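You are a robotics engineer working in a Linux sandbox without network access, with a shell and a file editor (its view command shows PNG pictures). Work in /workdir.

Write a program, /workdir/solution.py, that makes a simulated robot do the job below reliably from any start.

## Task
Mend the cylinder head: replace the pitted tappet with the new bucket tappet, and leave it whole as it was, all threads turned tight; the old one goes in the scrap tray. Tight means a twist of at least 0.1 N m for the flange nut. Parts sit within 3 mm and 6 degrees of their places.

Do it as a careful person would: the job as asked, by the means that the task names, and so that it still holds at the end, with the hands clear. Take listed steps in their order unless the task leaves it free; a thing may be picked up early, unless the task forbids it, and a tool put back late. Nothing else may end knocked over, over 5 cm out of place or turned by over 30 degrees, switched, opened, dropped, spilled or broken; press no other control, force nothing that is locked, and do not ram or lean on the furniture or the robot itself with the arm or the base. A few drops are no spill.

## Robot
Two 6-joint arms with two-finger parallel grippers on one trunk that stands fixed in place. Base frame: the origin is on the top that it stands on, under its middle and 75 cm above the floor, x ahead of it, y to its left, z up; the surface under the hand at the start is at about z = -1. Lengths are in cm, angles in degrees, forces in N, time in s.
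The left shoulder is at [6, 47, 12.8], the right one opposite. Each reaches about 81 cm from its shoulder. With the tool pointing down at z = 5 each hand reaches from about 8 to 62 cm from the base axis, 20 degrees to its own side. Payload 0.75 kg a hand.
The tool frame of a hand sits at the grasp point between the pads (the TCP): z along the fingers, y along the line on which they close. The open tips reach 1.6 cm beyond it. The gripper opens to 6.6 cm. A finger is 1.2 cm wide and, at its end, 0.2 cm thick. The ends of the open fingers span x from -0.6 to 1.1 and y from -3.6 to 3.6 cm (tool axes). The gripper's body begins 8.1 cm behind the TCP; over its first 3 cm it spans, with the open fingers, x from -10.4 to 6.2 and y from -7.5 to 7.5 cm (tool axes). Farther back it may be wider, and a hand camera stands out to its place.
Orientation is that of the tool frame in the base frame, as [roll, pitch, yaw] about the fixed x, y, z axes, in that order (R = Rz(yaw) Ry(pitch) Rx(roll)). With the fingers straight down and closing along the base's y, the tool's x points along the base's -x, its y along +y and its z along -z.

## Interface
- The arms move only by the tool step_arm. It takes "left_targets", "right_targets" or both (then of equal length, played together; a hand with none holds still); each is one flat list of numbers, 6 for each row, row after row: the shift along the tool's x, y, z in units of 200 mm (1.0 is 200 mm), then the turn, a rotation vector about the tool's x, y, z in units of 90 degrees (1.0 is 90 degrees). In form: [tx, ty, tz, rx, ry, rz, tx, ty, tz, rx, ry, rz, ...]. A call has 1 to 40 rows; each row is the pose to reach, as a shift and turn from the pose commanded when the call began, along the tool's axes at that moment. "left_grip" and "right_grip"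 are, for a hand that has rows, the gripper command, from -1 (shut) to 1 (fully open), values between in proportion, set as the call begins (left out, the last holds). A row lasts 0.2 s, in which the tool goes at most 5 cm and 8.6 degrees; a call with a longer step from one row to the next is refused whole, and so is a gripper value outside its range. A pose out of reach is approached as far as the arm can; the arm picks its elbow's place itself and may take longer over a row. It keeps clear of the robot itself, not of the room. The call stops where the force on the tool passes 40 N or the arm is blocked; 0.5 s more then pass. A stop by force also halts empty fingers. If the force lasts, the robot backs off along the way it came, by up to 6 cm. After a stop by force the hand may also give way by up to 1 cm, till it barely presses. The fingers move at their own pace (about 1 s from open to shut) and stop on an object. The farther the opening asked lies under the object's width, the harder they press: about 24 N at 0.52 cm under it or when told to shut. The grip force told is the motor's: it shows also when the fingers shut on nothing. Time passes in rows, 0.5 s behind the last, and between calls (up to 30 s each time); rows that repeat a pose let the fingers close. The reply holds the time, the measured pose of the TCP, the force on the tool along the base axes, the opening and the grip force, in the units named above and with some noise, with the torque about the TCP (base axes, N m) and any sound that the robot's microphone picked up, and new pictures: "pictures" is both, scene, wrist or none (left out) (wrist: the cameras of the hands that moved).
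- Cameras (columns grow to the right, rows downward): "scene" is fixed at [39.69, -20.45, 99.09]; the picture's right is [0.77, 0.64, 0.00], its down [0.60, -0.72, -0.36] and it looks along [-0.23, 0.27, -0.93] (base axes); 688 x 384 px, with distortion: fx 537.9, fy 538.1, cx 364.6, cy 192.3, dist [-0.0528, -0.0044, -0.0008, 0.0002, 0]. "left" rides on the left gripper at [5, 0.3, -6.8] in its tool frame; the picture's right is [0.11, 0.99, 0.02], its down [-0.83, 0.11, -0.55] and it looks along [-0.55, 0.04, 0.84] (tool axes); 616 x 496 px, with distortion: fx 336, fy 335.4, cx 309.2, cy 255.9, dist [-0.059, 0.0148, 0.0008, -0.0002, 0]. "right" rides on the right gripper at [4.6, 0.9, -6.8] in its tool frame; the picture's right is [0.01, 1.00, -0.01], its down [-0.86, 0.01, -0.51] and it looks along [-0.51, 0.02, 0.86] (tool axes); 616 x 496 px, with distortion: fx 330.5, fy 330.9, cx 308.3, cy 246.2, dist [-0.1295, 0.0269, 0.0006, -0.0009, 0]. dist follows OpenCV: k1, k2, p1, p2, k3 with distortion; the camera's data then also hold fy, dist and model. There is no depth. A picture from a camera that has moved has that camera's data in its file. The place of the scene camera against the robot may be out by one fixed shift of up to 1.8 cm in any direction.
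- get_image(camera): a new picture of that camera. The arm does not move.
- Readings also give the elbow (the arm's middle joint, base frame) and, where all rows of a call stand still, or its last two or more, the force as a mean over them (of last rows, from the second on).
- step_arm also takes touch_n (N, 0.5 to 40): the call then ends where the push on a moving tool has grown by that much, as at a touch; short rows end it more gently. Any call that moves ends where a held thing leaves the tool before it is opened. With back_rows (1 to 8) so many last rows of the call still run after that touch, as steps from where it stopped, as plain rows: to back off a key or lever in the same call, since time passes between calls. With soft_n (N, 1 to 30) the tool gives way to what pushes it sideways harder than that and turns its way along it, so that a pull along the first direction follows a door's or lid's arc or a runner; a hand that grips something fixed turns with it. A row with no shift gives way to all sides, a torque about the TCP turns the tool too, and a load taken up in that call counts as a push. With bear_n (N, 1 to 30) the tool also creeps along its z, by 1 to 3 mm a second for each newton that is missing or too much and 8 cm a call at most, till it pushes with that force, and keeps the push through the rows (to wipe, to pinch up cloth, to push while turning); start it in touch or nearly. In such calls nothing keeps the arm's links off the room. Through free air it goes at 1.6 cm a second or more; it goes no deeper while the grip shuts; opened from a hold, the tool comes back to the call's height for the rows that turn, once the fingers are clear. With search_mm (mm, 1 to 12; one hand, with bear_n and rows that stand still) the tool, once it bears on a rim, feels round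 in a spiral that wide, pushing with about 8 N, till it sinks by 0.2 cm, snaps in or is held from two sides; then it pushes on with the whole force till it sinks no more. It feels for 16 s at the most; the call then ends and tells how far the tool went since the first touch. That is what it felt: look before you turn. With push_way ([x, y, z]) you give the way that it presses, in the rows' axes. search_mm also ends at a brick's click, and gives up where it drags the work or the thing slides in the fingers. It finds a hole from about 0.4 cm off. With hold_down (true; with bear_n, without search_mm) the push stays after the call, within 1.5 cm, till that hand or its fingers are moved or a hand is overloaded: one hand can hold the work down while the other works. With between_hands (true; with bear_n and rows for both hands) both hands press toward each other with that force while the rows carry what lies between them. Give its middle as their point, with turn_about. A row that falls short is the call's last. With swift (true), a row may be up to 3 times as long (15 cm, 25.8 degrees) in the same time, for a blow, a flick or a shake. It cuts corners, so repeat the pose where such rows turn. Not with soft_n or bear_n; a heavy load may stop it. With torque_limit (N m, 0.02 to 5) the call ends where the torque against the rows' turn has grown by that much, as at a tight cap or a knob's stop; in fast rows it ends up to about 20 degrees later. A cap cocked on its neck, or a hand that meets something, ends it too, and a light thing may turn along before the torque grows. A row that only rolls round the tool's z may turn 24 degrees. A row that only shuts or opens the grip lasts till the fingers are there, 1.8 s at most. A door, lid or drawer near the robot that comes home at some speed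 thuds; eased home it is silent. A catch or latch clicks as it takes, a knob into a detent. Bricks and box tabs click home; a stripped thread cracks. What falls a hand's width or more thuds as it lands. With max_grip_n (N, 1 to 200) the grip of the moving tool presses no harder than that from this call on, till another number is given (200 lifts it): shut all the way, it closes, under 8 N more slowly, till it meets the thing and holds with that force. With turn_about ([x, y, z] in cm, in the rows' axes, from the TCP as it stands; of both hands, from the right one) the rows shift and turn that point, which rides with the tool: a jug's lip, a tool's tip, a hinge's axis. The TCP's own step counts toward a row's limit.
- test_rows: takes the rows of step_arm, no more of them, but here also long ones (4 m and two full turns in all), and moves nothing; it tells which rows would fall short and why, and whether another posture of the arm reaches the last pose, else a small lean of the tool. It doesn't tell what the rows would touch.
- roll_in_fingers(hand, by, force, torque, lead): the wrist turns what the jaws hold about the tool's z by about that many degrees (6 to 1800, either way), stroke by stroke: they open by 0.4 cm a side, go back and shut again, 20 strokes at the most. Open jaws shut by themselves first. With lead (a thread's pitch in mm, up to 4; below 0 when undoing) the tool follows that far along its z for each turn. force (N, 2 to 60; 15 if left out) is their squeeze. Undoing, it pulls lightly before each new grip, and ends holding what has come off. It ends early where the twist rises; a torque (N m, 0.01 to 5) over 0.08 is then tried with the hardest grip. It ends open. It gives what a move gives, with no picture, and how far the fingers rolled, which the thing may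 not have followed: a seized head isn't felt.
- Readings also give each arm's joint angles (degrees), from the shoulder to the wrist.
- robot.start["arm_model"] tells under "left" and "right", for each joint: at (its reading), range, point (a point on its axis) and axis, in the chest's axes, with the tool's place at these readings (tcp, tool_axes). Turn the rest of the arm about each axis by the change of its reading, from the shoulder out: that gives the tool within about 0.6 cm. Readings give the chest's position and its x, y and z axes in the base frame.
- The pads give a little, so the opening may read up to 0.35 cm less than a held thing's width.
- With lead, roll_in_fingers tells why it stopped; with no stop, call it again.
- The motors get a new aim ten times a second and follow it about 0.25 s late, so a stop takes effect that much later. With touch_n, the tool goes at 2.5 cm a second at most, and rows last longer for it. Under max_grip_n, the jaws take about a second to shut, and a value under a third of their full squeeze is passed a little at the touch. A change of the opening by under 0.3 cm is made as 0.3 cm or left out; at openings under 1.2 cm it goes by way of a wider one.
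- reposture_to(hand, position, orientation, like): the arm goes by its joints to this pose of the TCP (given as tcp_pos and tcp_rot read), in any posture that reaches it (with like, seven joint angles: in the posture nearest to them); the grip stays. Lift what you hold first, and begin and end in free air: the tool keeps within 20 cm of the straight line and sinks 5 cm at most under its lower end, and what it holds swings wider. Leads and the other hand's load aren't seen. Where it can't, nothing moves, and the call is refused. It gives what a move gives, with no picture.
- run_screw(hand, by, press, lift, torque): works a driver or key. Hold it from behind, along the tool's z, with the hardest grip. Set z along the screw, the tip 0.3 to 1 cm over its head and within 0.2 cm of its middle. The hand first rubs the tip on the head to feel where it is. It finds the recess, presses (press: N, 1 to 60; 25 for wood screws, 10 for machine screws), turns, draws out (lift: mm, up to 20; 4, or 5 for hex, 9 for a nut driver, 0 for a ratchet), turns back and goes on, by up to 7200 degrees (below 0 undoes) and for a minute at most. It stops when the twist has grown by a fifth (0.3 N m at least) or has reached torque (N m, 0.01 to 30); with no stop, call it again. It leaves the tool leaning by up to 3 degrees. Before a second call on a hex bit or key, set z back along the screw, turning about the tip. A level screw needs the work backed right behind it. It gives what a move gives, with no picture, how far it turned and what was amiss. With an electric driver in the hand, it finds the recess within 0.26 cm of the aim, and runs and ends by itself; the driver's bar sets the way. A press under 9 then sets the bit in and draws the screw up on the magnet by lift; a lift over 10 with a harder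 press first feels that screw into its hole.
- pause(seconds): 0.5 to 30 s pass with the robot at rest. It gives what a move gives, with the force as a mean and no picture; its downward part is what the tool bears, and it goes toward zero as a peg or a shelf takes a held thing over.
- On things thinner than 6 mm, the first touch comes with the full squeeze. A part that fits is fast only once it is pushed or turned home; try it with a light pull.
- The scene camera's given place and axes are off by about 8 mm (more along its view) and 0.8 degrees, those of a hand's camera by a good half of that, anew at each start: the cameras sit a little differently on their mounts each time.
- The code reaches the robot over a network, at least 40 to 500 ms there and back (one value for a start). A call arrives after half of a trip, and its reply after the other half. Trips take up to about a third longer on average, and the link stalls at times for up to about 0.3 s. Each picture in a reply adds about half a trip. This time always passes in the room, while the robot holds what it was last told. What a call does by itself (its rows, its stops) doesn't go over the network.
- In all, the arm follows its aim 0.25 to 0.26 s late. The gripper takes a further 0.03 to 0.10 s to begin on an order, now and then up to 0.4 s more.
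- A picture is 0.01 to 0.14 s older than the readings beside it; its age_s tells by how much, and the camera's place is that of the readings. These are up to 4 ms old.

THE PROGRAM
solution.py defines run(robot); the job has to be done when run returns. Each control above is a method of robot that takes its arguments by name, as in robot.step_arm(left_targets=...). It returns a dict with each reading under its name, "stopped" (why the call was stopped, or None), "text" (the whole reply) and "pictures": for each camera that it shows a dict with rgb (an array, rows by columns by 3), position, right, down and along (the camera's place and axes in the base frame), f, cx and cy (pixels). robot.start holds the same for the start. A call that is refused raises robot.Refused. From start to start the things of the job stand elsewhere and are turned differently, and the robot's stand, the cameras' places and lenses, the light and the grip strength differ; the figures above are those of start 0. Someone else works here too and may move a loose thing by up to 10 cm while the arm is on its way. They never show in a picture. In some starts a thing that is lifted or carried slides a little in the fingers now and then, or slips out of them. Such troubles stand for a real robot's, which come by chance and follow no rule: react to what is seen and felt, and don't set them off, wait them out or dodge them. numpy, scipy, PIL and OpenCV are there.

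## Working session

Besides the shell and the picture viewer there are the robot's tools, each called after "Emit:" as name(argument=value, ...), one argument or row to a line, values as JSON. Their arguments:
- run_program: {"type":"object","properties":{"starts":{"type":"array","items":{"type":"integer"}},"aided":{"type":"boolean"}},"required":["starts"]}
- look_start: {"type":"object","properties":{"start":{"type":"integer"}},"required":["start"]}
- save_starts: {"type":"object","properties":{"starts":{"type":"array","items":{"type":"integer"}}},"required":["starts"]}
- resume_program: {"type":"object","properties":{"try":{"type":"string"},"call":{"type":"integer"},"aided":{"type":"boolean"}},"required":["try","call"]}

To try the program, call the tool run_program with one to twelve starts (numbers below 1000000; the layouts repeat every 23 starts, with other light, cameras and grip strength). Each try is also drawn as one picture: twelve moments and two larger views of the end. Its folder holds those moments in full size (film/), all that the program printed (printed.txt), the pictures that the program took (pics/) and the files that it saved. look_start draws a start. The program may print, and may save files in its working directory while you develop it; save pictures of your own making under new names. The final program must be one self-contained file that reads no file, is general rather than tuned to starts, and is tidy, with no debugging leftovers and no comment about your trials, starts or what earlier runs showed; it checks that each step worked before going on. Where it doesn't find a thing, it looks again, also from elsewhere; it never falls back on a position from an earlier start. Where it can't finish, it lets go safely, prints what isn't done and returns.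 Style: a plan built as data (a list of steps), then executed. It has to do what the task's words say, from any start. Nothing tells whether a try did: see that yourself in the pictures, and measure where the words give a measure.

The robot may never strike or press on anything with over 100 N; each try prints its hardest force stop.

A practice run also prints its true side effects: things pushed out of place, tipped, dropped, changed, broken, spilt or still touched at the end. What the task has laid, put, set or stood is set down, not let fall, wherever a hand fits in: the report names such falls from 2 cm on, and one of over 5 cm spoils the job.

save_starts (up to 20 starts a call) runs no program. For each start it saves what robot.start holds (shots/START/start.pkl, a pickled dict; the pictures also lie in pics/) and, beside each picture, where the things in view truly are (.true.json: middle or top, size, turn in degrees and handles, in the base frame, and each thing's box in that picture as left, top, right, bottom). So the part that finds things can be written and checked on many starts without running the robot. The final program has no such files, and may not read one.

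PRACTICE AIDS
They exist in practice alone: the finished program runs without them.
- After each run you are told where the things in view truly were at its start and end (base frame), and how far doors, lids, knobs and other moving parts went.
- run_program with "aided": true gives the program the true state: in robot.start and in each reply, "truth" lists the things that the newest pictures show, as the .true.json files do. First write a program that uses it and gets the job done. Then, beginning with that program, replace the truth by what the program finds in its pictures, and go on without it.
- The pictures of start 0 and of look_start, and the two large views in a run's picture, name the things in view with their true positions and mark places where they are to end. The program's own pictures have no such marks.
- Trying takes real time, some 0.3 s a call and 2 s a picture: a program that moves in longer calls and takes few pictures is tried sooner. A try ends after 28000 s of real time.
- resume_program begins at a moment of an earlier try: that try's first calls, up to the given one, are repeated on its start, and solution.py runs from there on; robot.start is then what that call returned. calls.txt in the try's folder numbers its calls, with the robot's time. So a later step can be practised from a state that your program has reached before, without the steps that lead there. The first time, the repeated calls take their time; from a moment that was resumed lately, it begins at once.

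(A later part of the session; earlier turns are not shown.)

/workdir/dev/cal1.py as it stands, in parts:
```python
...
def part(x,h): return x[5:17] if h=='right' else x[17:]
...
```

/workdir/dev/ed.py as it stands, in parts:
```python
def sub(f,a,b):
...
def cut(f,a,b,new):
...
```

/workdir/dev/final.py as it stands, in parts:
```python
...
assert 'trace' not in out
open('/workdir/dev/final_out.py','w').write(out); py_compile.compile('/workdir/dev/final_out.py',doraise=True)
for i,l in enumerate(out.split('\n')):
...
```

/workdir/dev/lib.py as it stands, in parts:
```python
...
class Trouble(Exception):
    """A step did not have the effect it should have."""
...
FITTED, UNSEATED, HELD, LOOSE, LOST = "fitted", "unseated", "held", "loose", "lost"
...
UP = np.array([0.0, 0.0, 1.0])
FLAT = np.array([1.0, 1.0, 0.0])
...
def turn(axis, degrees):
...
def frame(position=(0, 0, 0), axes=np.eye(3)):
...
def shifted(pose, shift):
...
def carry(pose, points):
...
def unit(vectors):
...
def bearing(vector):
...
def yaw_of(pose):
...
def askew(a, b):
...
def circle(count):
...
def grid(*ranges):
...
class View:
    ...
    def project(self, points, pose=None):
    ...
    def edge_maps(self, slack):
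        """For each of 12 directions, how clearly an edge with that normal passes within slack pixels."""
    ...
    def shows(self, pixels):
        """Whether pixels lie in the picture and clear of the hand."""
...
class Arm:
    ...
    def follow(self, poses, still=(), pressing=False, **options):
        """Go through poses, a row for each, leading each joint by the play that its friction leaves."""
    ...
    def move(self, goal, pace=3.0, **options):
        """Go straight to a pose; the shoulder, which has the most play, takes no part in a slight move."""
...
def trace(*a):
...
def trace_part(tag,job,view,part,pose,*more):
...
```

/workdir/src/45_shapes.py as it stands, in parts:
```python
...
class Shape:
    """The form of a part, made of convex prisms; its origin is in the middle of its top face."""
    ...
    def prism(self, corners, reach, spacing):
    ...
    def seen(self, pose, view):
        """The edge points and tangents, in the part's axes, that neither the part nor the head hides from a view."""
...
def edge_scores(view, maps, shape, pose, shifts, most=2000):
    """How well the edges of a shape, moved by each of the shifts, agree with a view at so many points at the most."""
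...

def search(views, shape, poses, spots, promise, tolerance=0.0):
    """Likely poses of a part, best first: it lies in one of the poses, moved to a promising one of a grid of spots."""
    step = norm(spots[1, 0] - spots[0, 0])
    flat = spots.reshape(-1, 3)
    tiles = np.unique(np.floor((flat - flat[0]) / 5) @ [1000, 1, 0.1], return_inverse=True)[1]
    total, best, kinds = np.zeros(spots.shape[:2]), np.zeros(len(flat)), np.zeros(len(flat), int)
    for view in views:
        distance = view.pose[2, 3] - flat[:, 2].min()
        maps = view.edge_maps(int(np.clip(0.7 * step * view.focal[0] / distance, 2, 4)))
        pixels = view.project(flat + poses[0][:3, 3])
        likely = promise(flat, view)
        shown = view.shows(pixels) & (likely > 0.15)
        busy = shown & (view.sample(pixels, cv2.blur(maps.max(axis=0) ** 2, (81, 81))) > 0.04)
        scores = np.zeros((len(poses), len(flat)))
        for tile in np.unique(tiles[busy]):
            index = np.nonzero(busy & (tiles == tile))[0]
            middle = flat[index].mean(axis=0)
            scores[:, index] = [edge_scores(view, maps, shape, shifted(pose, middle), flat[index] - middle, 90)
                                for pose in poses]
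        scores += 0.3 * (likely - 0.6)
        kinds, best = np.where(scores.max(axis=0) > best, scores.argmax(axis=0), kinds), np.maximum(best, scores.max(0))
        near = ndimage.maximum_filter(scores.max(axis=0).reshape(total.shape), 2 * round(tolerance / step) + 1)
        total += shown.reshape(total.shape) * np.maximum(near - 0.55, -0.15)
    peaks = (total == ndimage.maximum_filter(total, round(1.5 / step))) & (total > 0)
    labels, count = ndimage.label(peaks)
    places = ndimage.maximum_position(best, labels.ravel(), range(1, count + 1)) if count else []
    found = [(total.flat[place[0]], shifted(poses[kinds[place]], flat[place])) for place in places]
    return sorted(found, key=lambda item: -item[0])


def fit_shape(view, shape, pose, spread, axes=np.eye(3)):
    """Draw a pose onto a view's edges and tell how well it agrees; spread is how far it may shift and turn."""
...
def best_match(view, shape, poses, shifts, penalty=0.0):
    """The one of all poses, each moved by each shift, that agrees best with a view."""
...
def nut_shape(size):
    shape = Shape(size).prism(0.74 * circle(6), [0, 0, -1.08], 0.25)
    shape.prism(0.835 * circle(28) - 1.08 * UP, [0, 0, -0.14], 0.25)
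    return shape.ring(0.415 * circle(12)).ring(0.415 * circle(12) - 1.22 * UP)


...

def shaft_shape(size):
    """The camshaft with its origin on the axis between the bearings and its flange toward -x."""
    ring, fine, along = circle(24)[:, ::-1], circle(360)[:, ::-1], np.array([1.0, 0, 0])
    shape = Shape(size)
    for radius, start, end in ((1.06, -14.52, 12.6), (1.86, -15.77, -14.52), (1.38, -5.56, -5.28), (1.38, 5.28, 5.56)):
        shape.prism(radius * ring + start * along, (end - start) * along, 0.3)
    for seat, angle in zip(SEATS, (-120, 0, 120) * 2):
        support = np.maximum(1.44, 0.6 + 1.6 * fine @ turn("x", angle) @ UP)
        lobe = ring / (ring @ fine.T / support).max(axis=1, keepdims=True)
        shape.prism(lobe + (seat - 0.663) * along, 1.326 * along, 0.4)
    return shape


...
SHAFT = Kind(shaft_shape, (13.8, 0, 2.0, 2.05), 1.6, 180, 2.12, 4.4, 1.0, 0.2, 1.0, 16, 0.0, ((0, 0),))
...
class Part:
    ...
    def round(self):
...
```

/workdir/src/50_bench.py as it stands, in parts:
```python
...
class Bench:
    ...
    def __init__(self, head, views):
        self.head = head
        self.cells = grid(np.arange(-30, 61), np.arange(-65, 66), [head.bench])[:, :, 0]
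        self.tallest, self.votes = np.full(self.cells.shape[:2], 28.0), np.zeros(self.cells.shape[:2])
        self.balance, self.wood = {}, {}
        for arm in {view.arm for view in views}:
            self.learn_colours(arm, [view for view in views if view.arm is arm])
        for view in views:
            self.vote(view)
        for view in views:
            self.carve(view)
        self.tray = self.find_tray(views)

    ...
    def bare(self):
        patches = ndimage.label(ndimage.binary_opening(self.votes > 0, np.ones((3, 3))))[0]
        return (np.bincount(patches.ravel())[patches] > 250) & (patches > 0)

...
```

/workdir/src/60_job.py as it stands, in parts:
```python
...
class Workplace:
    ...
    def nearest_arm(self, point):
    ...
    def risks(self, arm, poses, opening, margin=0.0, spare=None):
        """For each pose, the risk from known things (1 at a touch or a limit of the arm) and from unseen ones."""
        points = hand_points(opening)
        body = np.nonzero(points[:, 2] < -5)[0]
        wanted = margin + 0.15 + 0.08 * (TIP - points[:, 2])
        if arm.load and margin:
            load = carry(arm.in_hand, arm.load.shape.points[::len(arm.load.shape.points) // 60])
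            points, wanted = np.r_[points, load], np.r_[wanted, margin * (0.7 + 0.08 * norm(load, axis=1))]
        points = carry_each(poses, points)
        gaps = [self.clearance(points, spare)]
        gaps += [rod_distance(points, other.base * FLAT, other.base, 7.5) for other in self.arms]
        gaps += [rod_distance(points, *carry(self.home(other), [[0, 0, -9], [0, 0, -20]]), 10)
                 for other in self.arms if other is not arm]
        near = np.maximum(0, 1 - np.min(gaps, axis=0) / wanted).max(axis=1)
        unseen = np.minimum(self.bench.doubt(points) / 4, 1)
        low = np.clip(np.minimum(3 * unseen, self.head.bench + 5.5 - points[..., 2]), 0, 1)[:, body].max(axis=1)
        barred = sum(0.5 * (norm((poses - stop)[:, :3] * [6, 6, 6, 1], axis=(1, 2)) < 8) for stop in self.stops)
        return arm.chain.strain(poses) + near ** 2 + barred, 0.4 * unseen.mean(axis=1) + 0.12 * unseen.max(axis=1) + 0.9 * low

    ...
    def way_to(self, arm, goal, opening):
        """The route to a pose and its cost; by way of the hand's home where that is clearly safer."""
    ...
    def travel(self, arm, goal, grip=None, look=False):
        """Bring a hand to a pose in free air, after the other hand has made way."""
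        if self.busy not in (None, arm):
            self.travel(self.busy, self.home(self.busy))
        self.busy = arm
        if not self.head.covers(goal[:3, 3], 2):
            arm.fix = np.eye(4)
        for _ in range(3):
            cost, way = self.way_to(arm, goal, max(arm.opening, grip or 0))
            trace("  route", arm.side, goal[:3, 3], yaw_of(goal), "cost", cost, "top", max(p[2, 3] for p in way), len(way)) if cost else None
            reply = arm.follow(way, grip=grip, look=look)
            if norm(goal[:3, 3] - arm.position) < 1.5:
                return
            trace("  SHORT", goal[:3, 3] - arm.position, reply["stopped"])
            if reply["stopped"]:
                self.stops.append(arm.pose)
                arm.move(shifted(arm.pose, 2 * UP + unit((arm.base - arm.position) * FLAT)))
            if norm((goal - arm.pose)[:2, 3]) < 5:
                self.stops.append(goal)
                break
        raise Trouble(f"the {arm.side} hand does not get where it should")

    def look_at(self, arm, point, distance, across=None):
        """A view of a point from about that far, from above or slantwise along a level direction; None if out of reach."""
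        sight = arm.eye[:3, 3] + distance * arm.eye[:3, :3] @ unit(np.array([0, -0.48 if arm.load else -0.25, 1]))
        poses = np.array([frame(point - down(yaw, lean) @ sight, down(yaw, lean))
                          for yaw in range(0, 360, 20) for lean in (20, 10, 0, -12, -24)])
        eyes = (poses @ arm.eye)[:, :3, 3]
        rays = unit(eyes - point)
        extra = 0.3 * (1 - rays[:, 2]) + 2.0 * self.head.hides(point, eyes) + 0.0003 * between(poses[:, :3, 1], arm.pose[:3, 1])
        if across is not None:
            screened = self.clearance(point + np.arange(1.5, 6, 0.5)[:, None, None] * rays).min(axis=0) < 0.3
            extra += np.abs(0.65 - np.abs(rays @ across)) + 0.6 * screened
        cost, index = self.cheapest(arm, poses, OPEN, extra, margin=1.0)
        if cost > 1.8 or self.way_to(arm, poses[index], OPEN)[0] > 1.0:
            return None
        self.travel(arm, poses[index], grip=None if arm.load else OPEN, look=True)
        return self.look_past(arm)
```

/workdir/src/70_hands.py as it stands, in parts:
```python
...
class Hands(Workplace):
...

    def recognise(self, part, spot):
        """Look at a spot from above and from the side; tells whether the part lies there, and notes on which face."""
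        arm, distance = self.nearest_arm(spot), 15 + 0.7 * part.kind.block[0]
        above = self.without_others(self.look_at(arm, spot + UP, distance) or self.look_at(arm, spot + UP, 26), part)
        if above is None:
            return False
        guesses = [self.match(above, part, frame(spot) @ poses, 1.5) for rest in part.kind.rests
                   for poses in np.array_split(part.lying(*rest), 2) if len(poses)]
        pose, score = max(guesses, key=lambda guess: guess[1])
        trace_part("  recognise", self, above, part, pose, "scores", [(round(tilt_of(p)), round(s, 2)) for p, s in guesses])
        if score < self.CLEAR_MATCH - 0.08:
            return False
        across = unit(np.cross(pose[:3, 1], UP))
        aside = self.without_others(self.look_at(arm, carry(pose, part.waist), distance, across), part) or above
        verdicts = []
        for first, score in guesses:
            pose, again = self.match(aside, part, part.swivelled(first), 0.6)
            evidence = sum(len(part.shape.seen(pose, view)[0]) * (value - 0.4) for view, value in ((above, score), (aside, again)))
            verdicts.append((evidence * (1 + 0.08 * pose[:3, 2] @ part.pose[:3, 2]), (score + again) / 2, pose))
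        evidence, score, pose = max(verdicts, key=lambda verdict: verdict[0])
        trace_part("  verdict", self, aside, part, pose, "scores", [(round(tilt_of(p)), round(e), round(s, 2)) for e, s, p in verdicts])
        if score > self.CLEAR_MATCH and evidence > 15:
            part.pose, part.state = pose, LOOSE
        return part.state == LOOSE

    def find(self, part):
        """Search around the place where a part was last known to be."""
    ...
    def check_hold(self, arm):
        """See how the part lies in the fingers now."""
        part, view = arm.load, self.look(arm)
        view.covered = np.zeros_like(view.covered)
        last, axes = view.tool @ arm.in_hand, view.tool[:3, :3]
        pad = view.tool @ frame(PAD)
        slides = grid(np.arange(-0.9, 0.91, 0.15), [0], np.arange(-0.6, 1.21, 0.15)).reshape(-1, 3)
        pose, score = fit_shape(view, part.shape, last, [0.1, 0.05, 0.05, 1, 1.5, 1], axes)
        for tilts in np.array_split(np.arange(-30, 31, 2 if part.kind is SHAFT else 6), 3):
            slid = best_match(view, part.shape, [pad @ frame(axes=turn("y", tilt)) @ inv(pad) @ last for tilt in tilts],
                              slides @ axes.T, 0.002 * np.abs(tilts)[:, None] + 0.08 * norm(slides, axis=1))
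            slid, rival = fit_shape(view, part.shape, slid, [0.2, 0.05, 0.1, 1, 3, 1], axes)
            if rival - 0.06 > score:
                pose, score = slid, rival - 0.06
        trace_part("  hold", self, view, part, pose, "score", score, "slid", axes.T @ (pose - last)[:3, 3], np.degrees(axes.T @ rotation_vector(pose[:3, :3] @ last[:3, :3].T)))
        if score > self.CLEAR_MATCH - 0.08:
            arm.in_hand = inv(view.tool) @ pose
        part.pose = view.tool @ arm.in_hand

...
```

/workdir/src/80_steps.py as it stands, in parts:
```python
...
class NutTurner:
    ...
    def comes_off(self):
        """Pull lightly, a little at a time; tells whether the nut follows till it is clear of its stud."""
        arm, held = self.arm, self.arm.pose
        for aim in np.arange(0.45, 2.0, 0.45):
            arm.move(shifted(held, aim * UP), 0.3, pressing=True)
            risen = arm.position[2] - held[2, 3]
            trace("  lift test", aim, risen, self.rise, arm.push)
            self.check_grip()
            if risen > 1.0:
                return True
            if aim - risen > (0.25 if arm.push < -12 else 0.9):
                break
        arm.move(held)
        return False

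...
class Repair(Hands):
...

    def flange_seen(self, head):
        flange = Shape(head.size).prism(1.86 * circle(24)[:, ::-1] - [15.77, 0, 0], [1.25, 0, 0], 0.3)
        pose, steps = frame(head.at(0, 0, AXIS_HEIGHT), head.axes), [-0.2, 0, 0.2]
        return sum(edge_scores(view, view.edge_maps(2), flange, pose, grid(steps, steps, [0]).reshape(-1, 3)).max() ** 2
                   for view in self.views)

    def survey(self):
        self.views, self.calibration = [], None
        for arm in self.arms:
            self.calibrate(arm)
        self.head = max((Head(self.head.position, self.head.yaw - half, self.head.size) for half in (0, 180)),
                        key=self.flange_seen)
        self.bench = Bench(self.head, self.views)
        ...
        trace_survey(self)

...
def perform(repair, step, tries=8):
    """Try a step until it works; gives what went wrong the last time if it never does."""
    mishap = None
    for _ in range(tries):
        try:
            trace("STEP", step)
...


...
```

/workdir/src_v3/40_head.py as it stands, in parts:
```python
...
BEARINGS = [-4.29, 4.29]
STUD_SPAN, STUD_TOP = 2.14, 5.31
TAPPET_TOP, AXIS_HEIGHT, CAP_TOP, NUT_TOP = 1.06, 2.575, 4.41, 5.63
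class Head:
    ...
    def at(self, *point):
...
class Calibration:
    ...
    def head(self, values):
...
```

View /workdir/view/a.png

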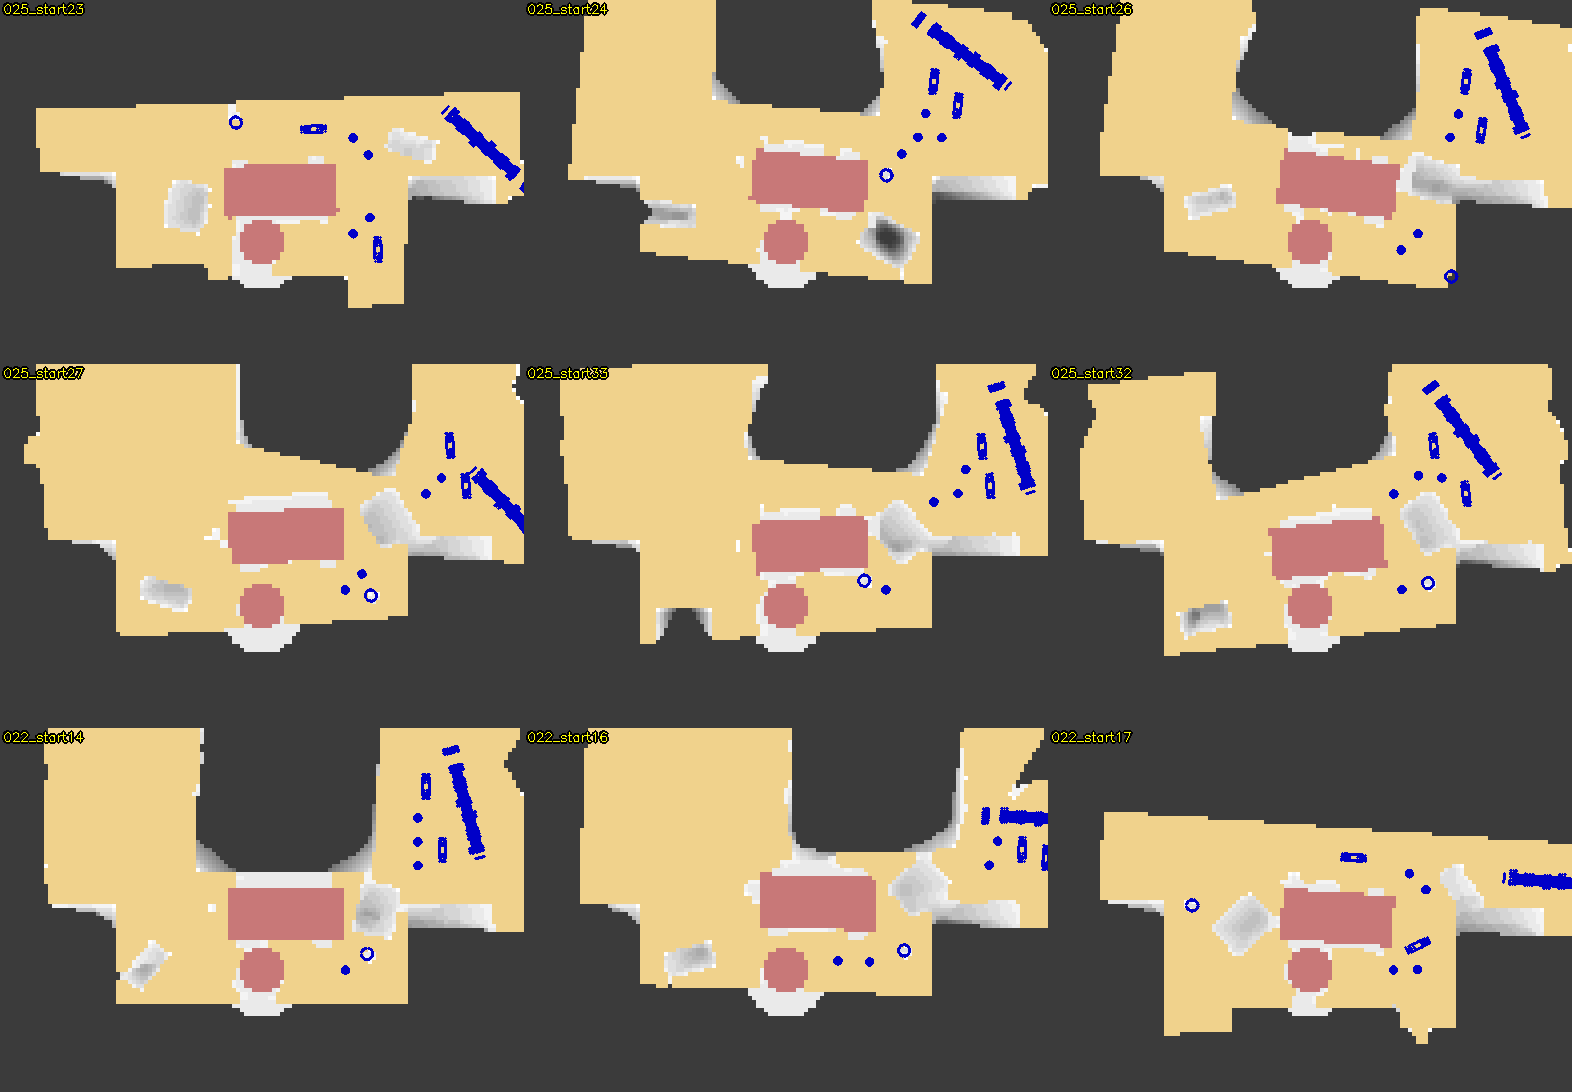

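```bash
cd /workdir; cat > /tmp/e1.py <<'EOF'
import sys; sys.path.insert(0,'/workdir/dev')
from ed import *
sub('45_shapes.py','''def search(views, shape''','''def explained(view, maps, shape, pose):
    """How much of a view's edges a shape accounts for; edges that fall together count once."""
    points, tangents = shape.seen(pose, view)
    ends = np.stack([view.project(carry(pose, points + reach * tangents)) for reach in (-0.15, 0.15)], axis=1)
    directions = np.full(view.grey.shape, 255, np.uint8)
    for a, b in sorted(np.round(8 * ends[view.shows(ends).all(axis=1)]).astype(int), key=lambda e: norm(e[1] - e[0])):
        cv2.line(directions, a, b, round(bearing(b - a) / 15 + 6) % 12, 3, shift=3)
    rows, columns = np.nonzero(directions < 255)
    return maps[directions[rows, columns], rows, columns].sum()


def search(views, shape''')
sub('45_shapes.py','''def shaft_shape(size):''','''def flange_shape(size):
    return Shape(size).prism(1.86 * circle(24)[:, ::-1] + FLANGE, [-1.25, 0, 0], 0.3)


def shaft_shape(size):''')
sub('45_shapes.py','''    shape = Shape(size)
    for radius, start, end in ((1.06, -14.52, 12.6), (1.86, -15.77, -14.52), (1.38''','''    shape = flange_shape(size)
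    for radius, start, end in ((1.06, FLANGE[0], 12.6), (1.38''')
sub('40_head.py','''STUD_SPAN, STUD_TOP = 2.14''','''FLANGE = np.array([-14.52, 0, 0])
STUD_SPAN, STUD_TOP = 2.14''')
cut('70_hands.py','''        pose, score = fit_shape(view, part.shape, last, [0.1''','''        trace_part("  hold"''','''        fits = [fit_shape(view, part.shape, last, [0.1, 0.05, 0.05, 1, 1.5, 1], axes)]
        for tilts in np.array_split(np.arange(-30, 31, 2 if part.kind is SHAFT else 6), 3):
            slid = best_match(view, part.shape, [pad @ frame(axes=turn("y", tilt)) @ inv(pad) @ last for tilt in tilts],
                              slides @ axes.T, 0.002 * np.abs(tilts)[:, None] + 0.08 * norm(slides, axis=1))
            fits.append(fit_shape(view, part.shape, slid, [0.2, 0.05, 0.1, 1, 3, 1], axes))
        maps = view.edge_maps(0)
        odds = [np.log1p(explained(view, maps, part.shape, pose)) - 0.008 * askew(pose, last) for pose, _ in fits]
        pose, score = fits[np.argmax(np.add(odds, [0.1, 0, 0, 0]))]
''')
cut('80_steps.py','''    def flange_seen(self, head):''','''    def survey(self):''','')
sub('80_steps.py','''                        key=self.flange_seen)''','''                        key=lambda head: self.flange_seen(self.views, frame(head.at(0, 0, AXIS_HEIGHT), head.axes)))''')
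sub('70_hands.py','''    def recognise(self, part, spot):''','''    def flange_seen(self, views, pose):
        """How clearly views show the flange of a camshaft that has this pose."""
        flange, shifts = flange_shape(self.head.size), grid([-0.2, 0, 0.2], [-0.2, 0, 0.2], [0]).reshape(-1, 3)
        return sum(edge_scores(view, view.edge_maps(2), flange, pose, shifts).max() ** 2 for view in views if view)

    def right_way_round(self, pose, view):
        """The camshaft's lobes look alike either way round, so look at both its ends."""
        poses = [pose, pose @ frame(axes=turn("z", 180))]
        ends = [carry(each, self.head.size * FLANGE) for each in poses]
        views = [view] + [self.look_at(self.nearest_arm(end), end, 20) for end in ends]
        return max(poses, key=partial(self.flange_seen, views))

    def recognise(self, part, spot):''')
sub('70_hands.py','''            part.pose, part.state = pose, LOOSE
        return part.state == LOOSE

    def find(''','''            part.pose, part.state = self.right_way_round(pose, above) if part.kind is SHAFT else pose, LOOSE
        return part.state == LOOSE

    def find(''')
sub('60_job.py','margin * (0.7 + 0.08 * norm(load, axis=1))','margin * (0.65 + 0.14 * norm(load, axis=1))')
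cut('60_job.py','''        for _ in range(3):
            cost, way = self.way_to''','''    def look_at''','''        for _ in range(3):
            cost, way = self.way_to(arm, goal, max(arm.opening, grip or 0))
            trace("  route", arm.side, goal[:3, 3], yaw_of(goal), "cost", cost, "top", max(p[2, 3] for p in way), len(way)) if cost else None
            stopped = arm.follow(way, grip=grip, look=look)["stopped"]
            miss = goal[:3, 3] - arm.position
            if norm(miss) < 1.5:
                return
            trace("  SHORT", miss, stopped)
            if stopped:
                self.stops.append(arm.pose)
                arm.move(shifted(arm.pose, 2 * UP + unit((arm.base - arm.position) * FLAT)))
                if norm(miss[:2]) < 5:
                    break
        self.stops.append(goal)
        raise Trouble(f"the {arm.side} hand does not get where it should")

''')
sub('80_steps.py','''    mishap = None
    for _ in range(tries):''','''    mishap = None
    repair.stops.clear()
    for _ in range(tries):''')
sub('80_steps.py','''(0.25 if arm.push < -12 else 0.9)''','''np.interp(-arm.push, [11, 12, 17], [0.9, 0.25, 0])''')
sub('50_bench.py','''        self.cells = grid(np.arange(-30, 61), np.arange(-65, 66), [head.bench])[:, :, 0]''','''        self.cells = grid(np.arange(-30, 67), np.arange(-75, 76), [head.bench])[:, :, 0]''')
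sub('50_bench.py','''ndimage.binary_opening(self.votes > 0, np.ones((3, 3))))[0]''','''ndimage.binary_opening(np.pad(self.votes[1:-1, 1:-1] > 0, 1), np.ones((3, 3))))[0]''')
EOF
python3 /tmp/e1.py; sh dev/build.sh; cat dev/exp12.py
```

```text
# development only: let parts fall on purpose to exercise finding and righting them
def _exp(robot):
    job=Repair(robot); trace_job(job)
    rng=np.random.default_rng(int(abs(robot.start['right_tcp_pos'][0])*1000))
    def do(title,action,*names):
        m=perform(job,Step(title,action,names),4)
        if m: trace('GAVE UP',m); job.break_off()
        return not m
    def drop(name,deck):
        part=job.parts[name]
        if part.state!=LOOSE or fallen(part.pose): return
        def go(job,name):
            part=job.locate(name); arm=job.take_anyhow(part,job.nearest_arm(part.position)); y=job.head.local(arm.base)
            if deck: p=job.head.at(np.sign(y[0])*rng.uniform(6,10),rng.choice([-3.3,3.3]),8)
            else:
                p=job.free_place(arm,arm)[:3,3]+rng.uniform(4,9)*UP
            ys=np.array([frame(p,down(w,l)) for w in range(0,360,30) for l in (-30,30)])
            job.travel(arm,ys[job.cheapest(arm,ys,OPEN,rng.uniform(0,.1,len(ys)),1.0)[1]]); arm.load=None; part.state=LOST
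            arm.stay(3,grip=OPEN,look=True); job.look(arm); trace('DROPPED',name,truth(arm.reply,_tn(name),part.position-6*UP))
        if do('drop {}',go,name) and do('recover {}',Repair.locate,name):
            trace('RESULT',name,part.position,truth(job.busy.reply,_tn(name),part.position))
    do('survey',Repair.survey); do('find',Repair.find_spare,'new tappet')
    k=int(rng.integers(2)); names=NUTS[2*k:2*k+2]+CAPS[k:k+1]
    for n in names: do('off {}',Repair.take_off,n)
    for n,deck in ((names[0],0),(names[2],0),(names[1],0),(names[2],0),('new tappet',0),(names[0],1),(names[1],1),('new tappet',0)): drop(n,deck)
    job.break_off()
_run=_exp
```

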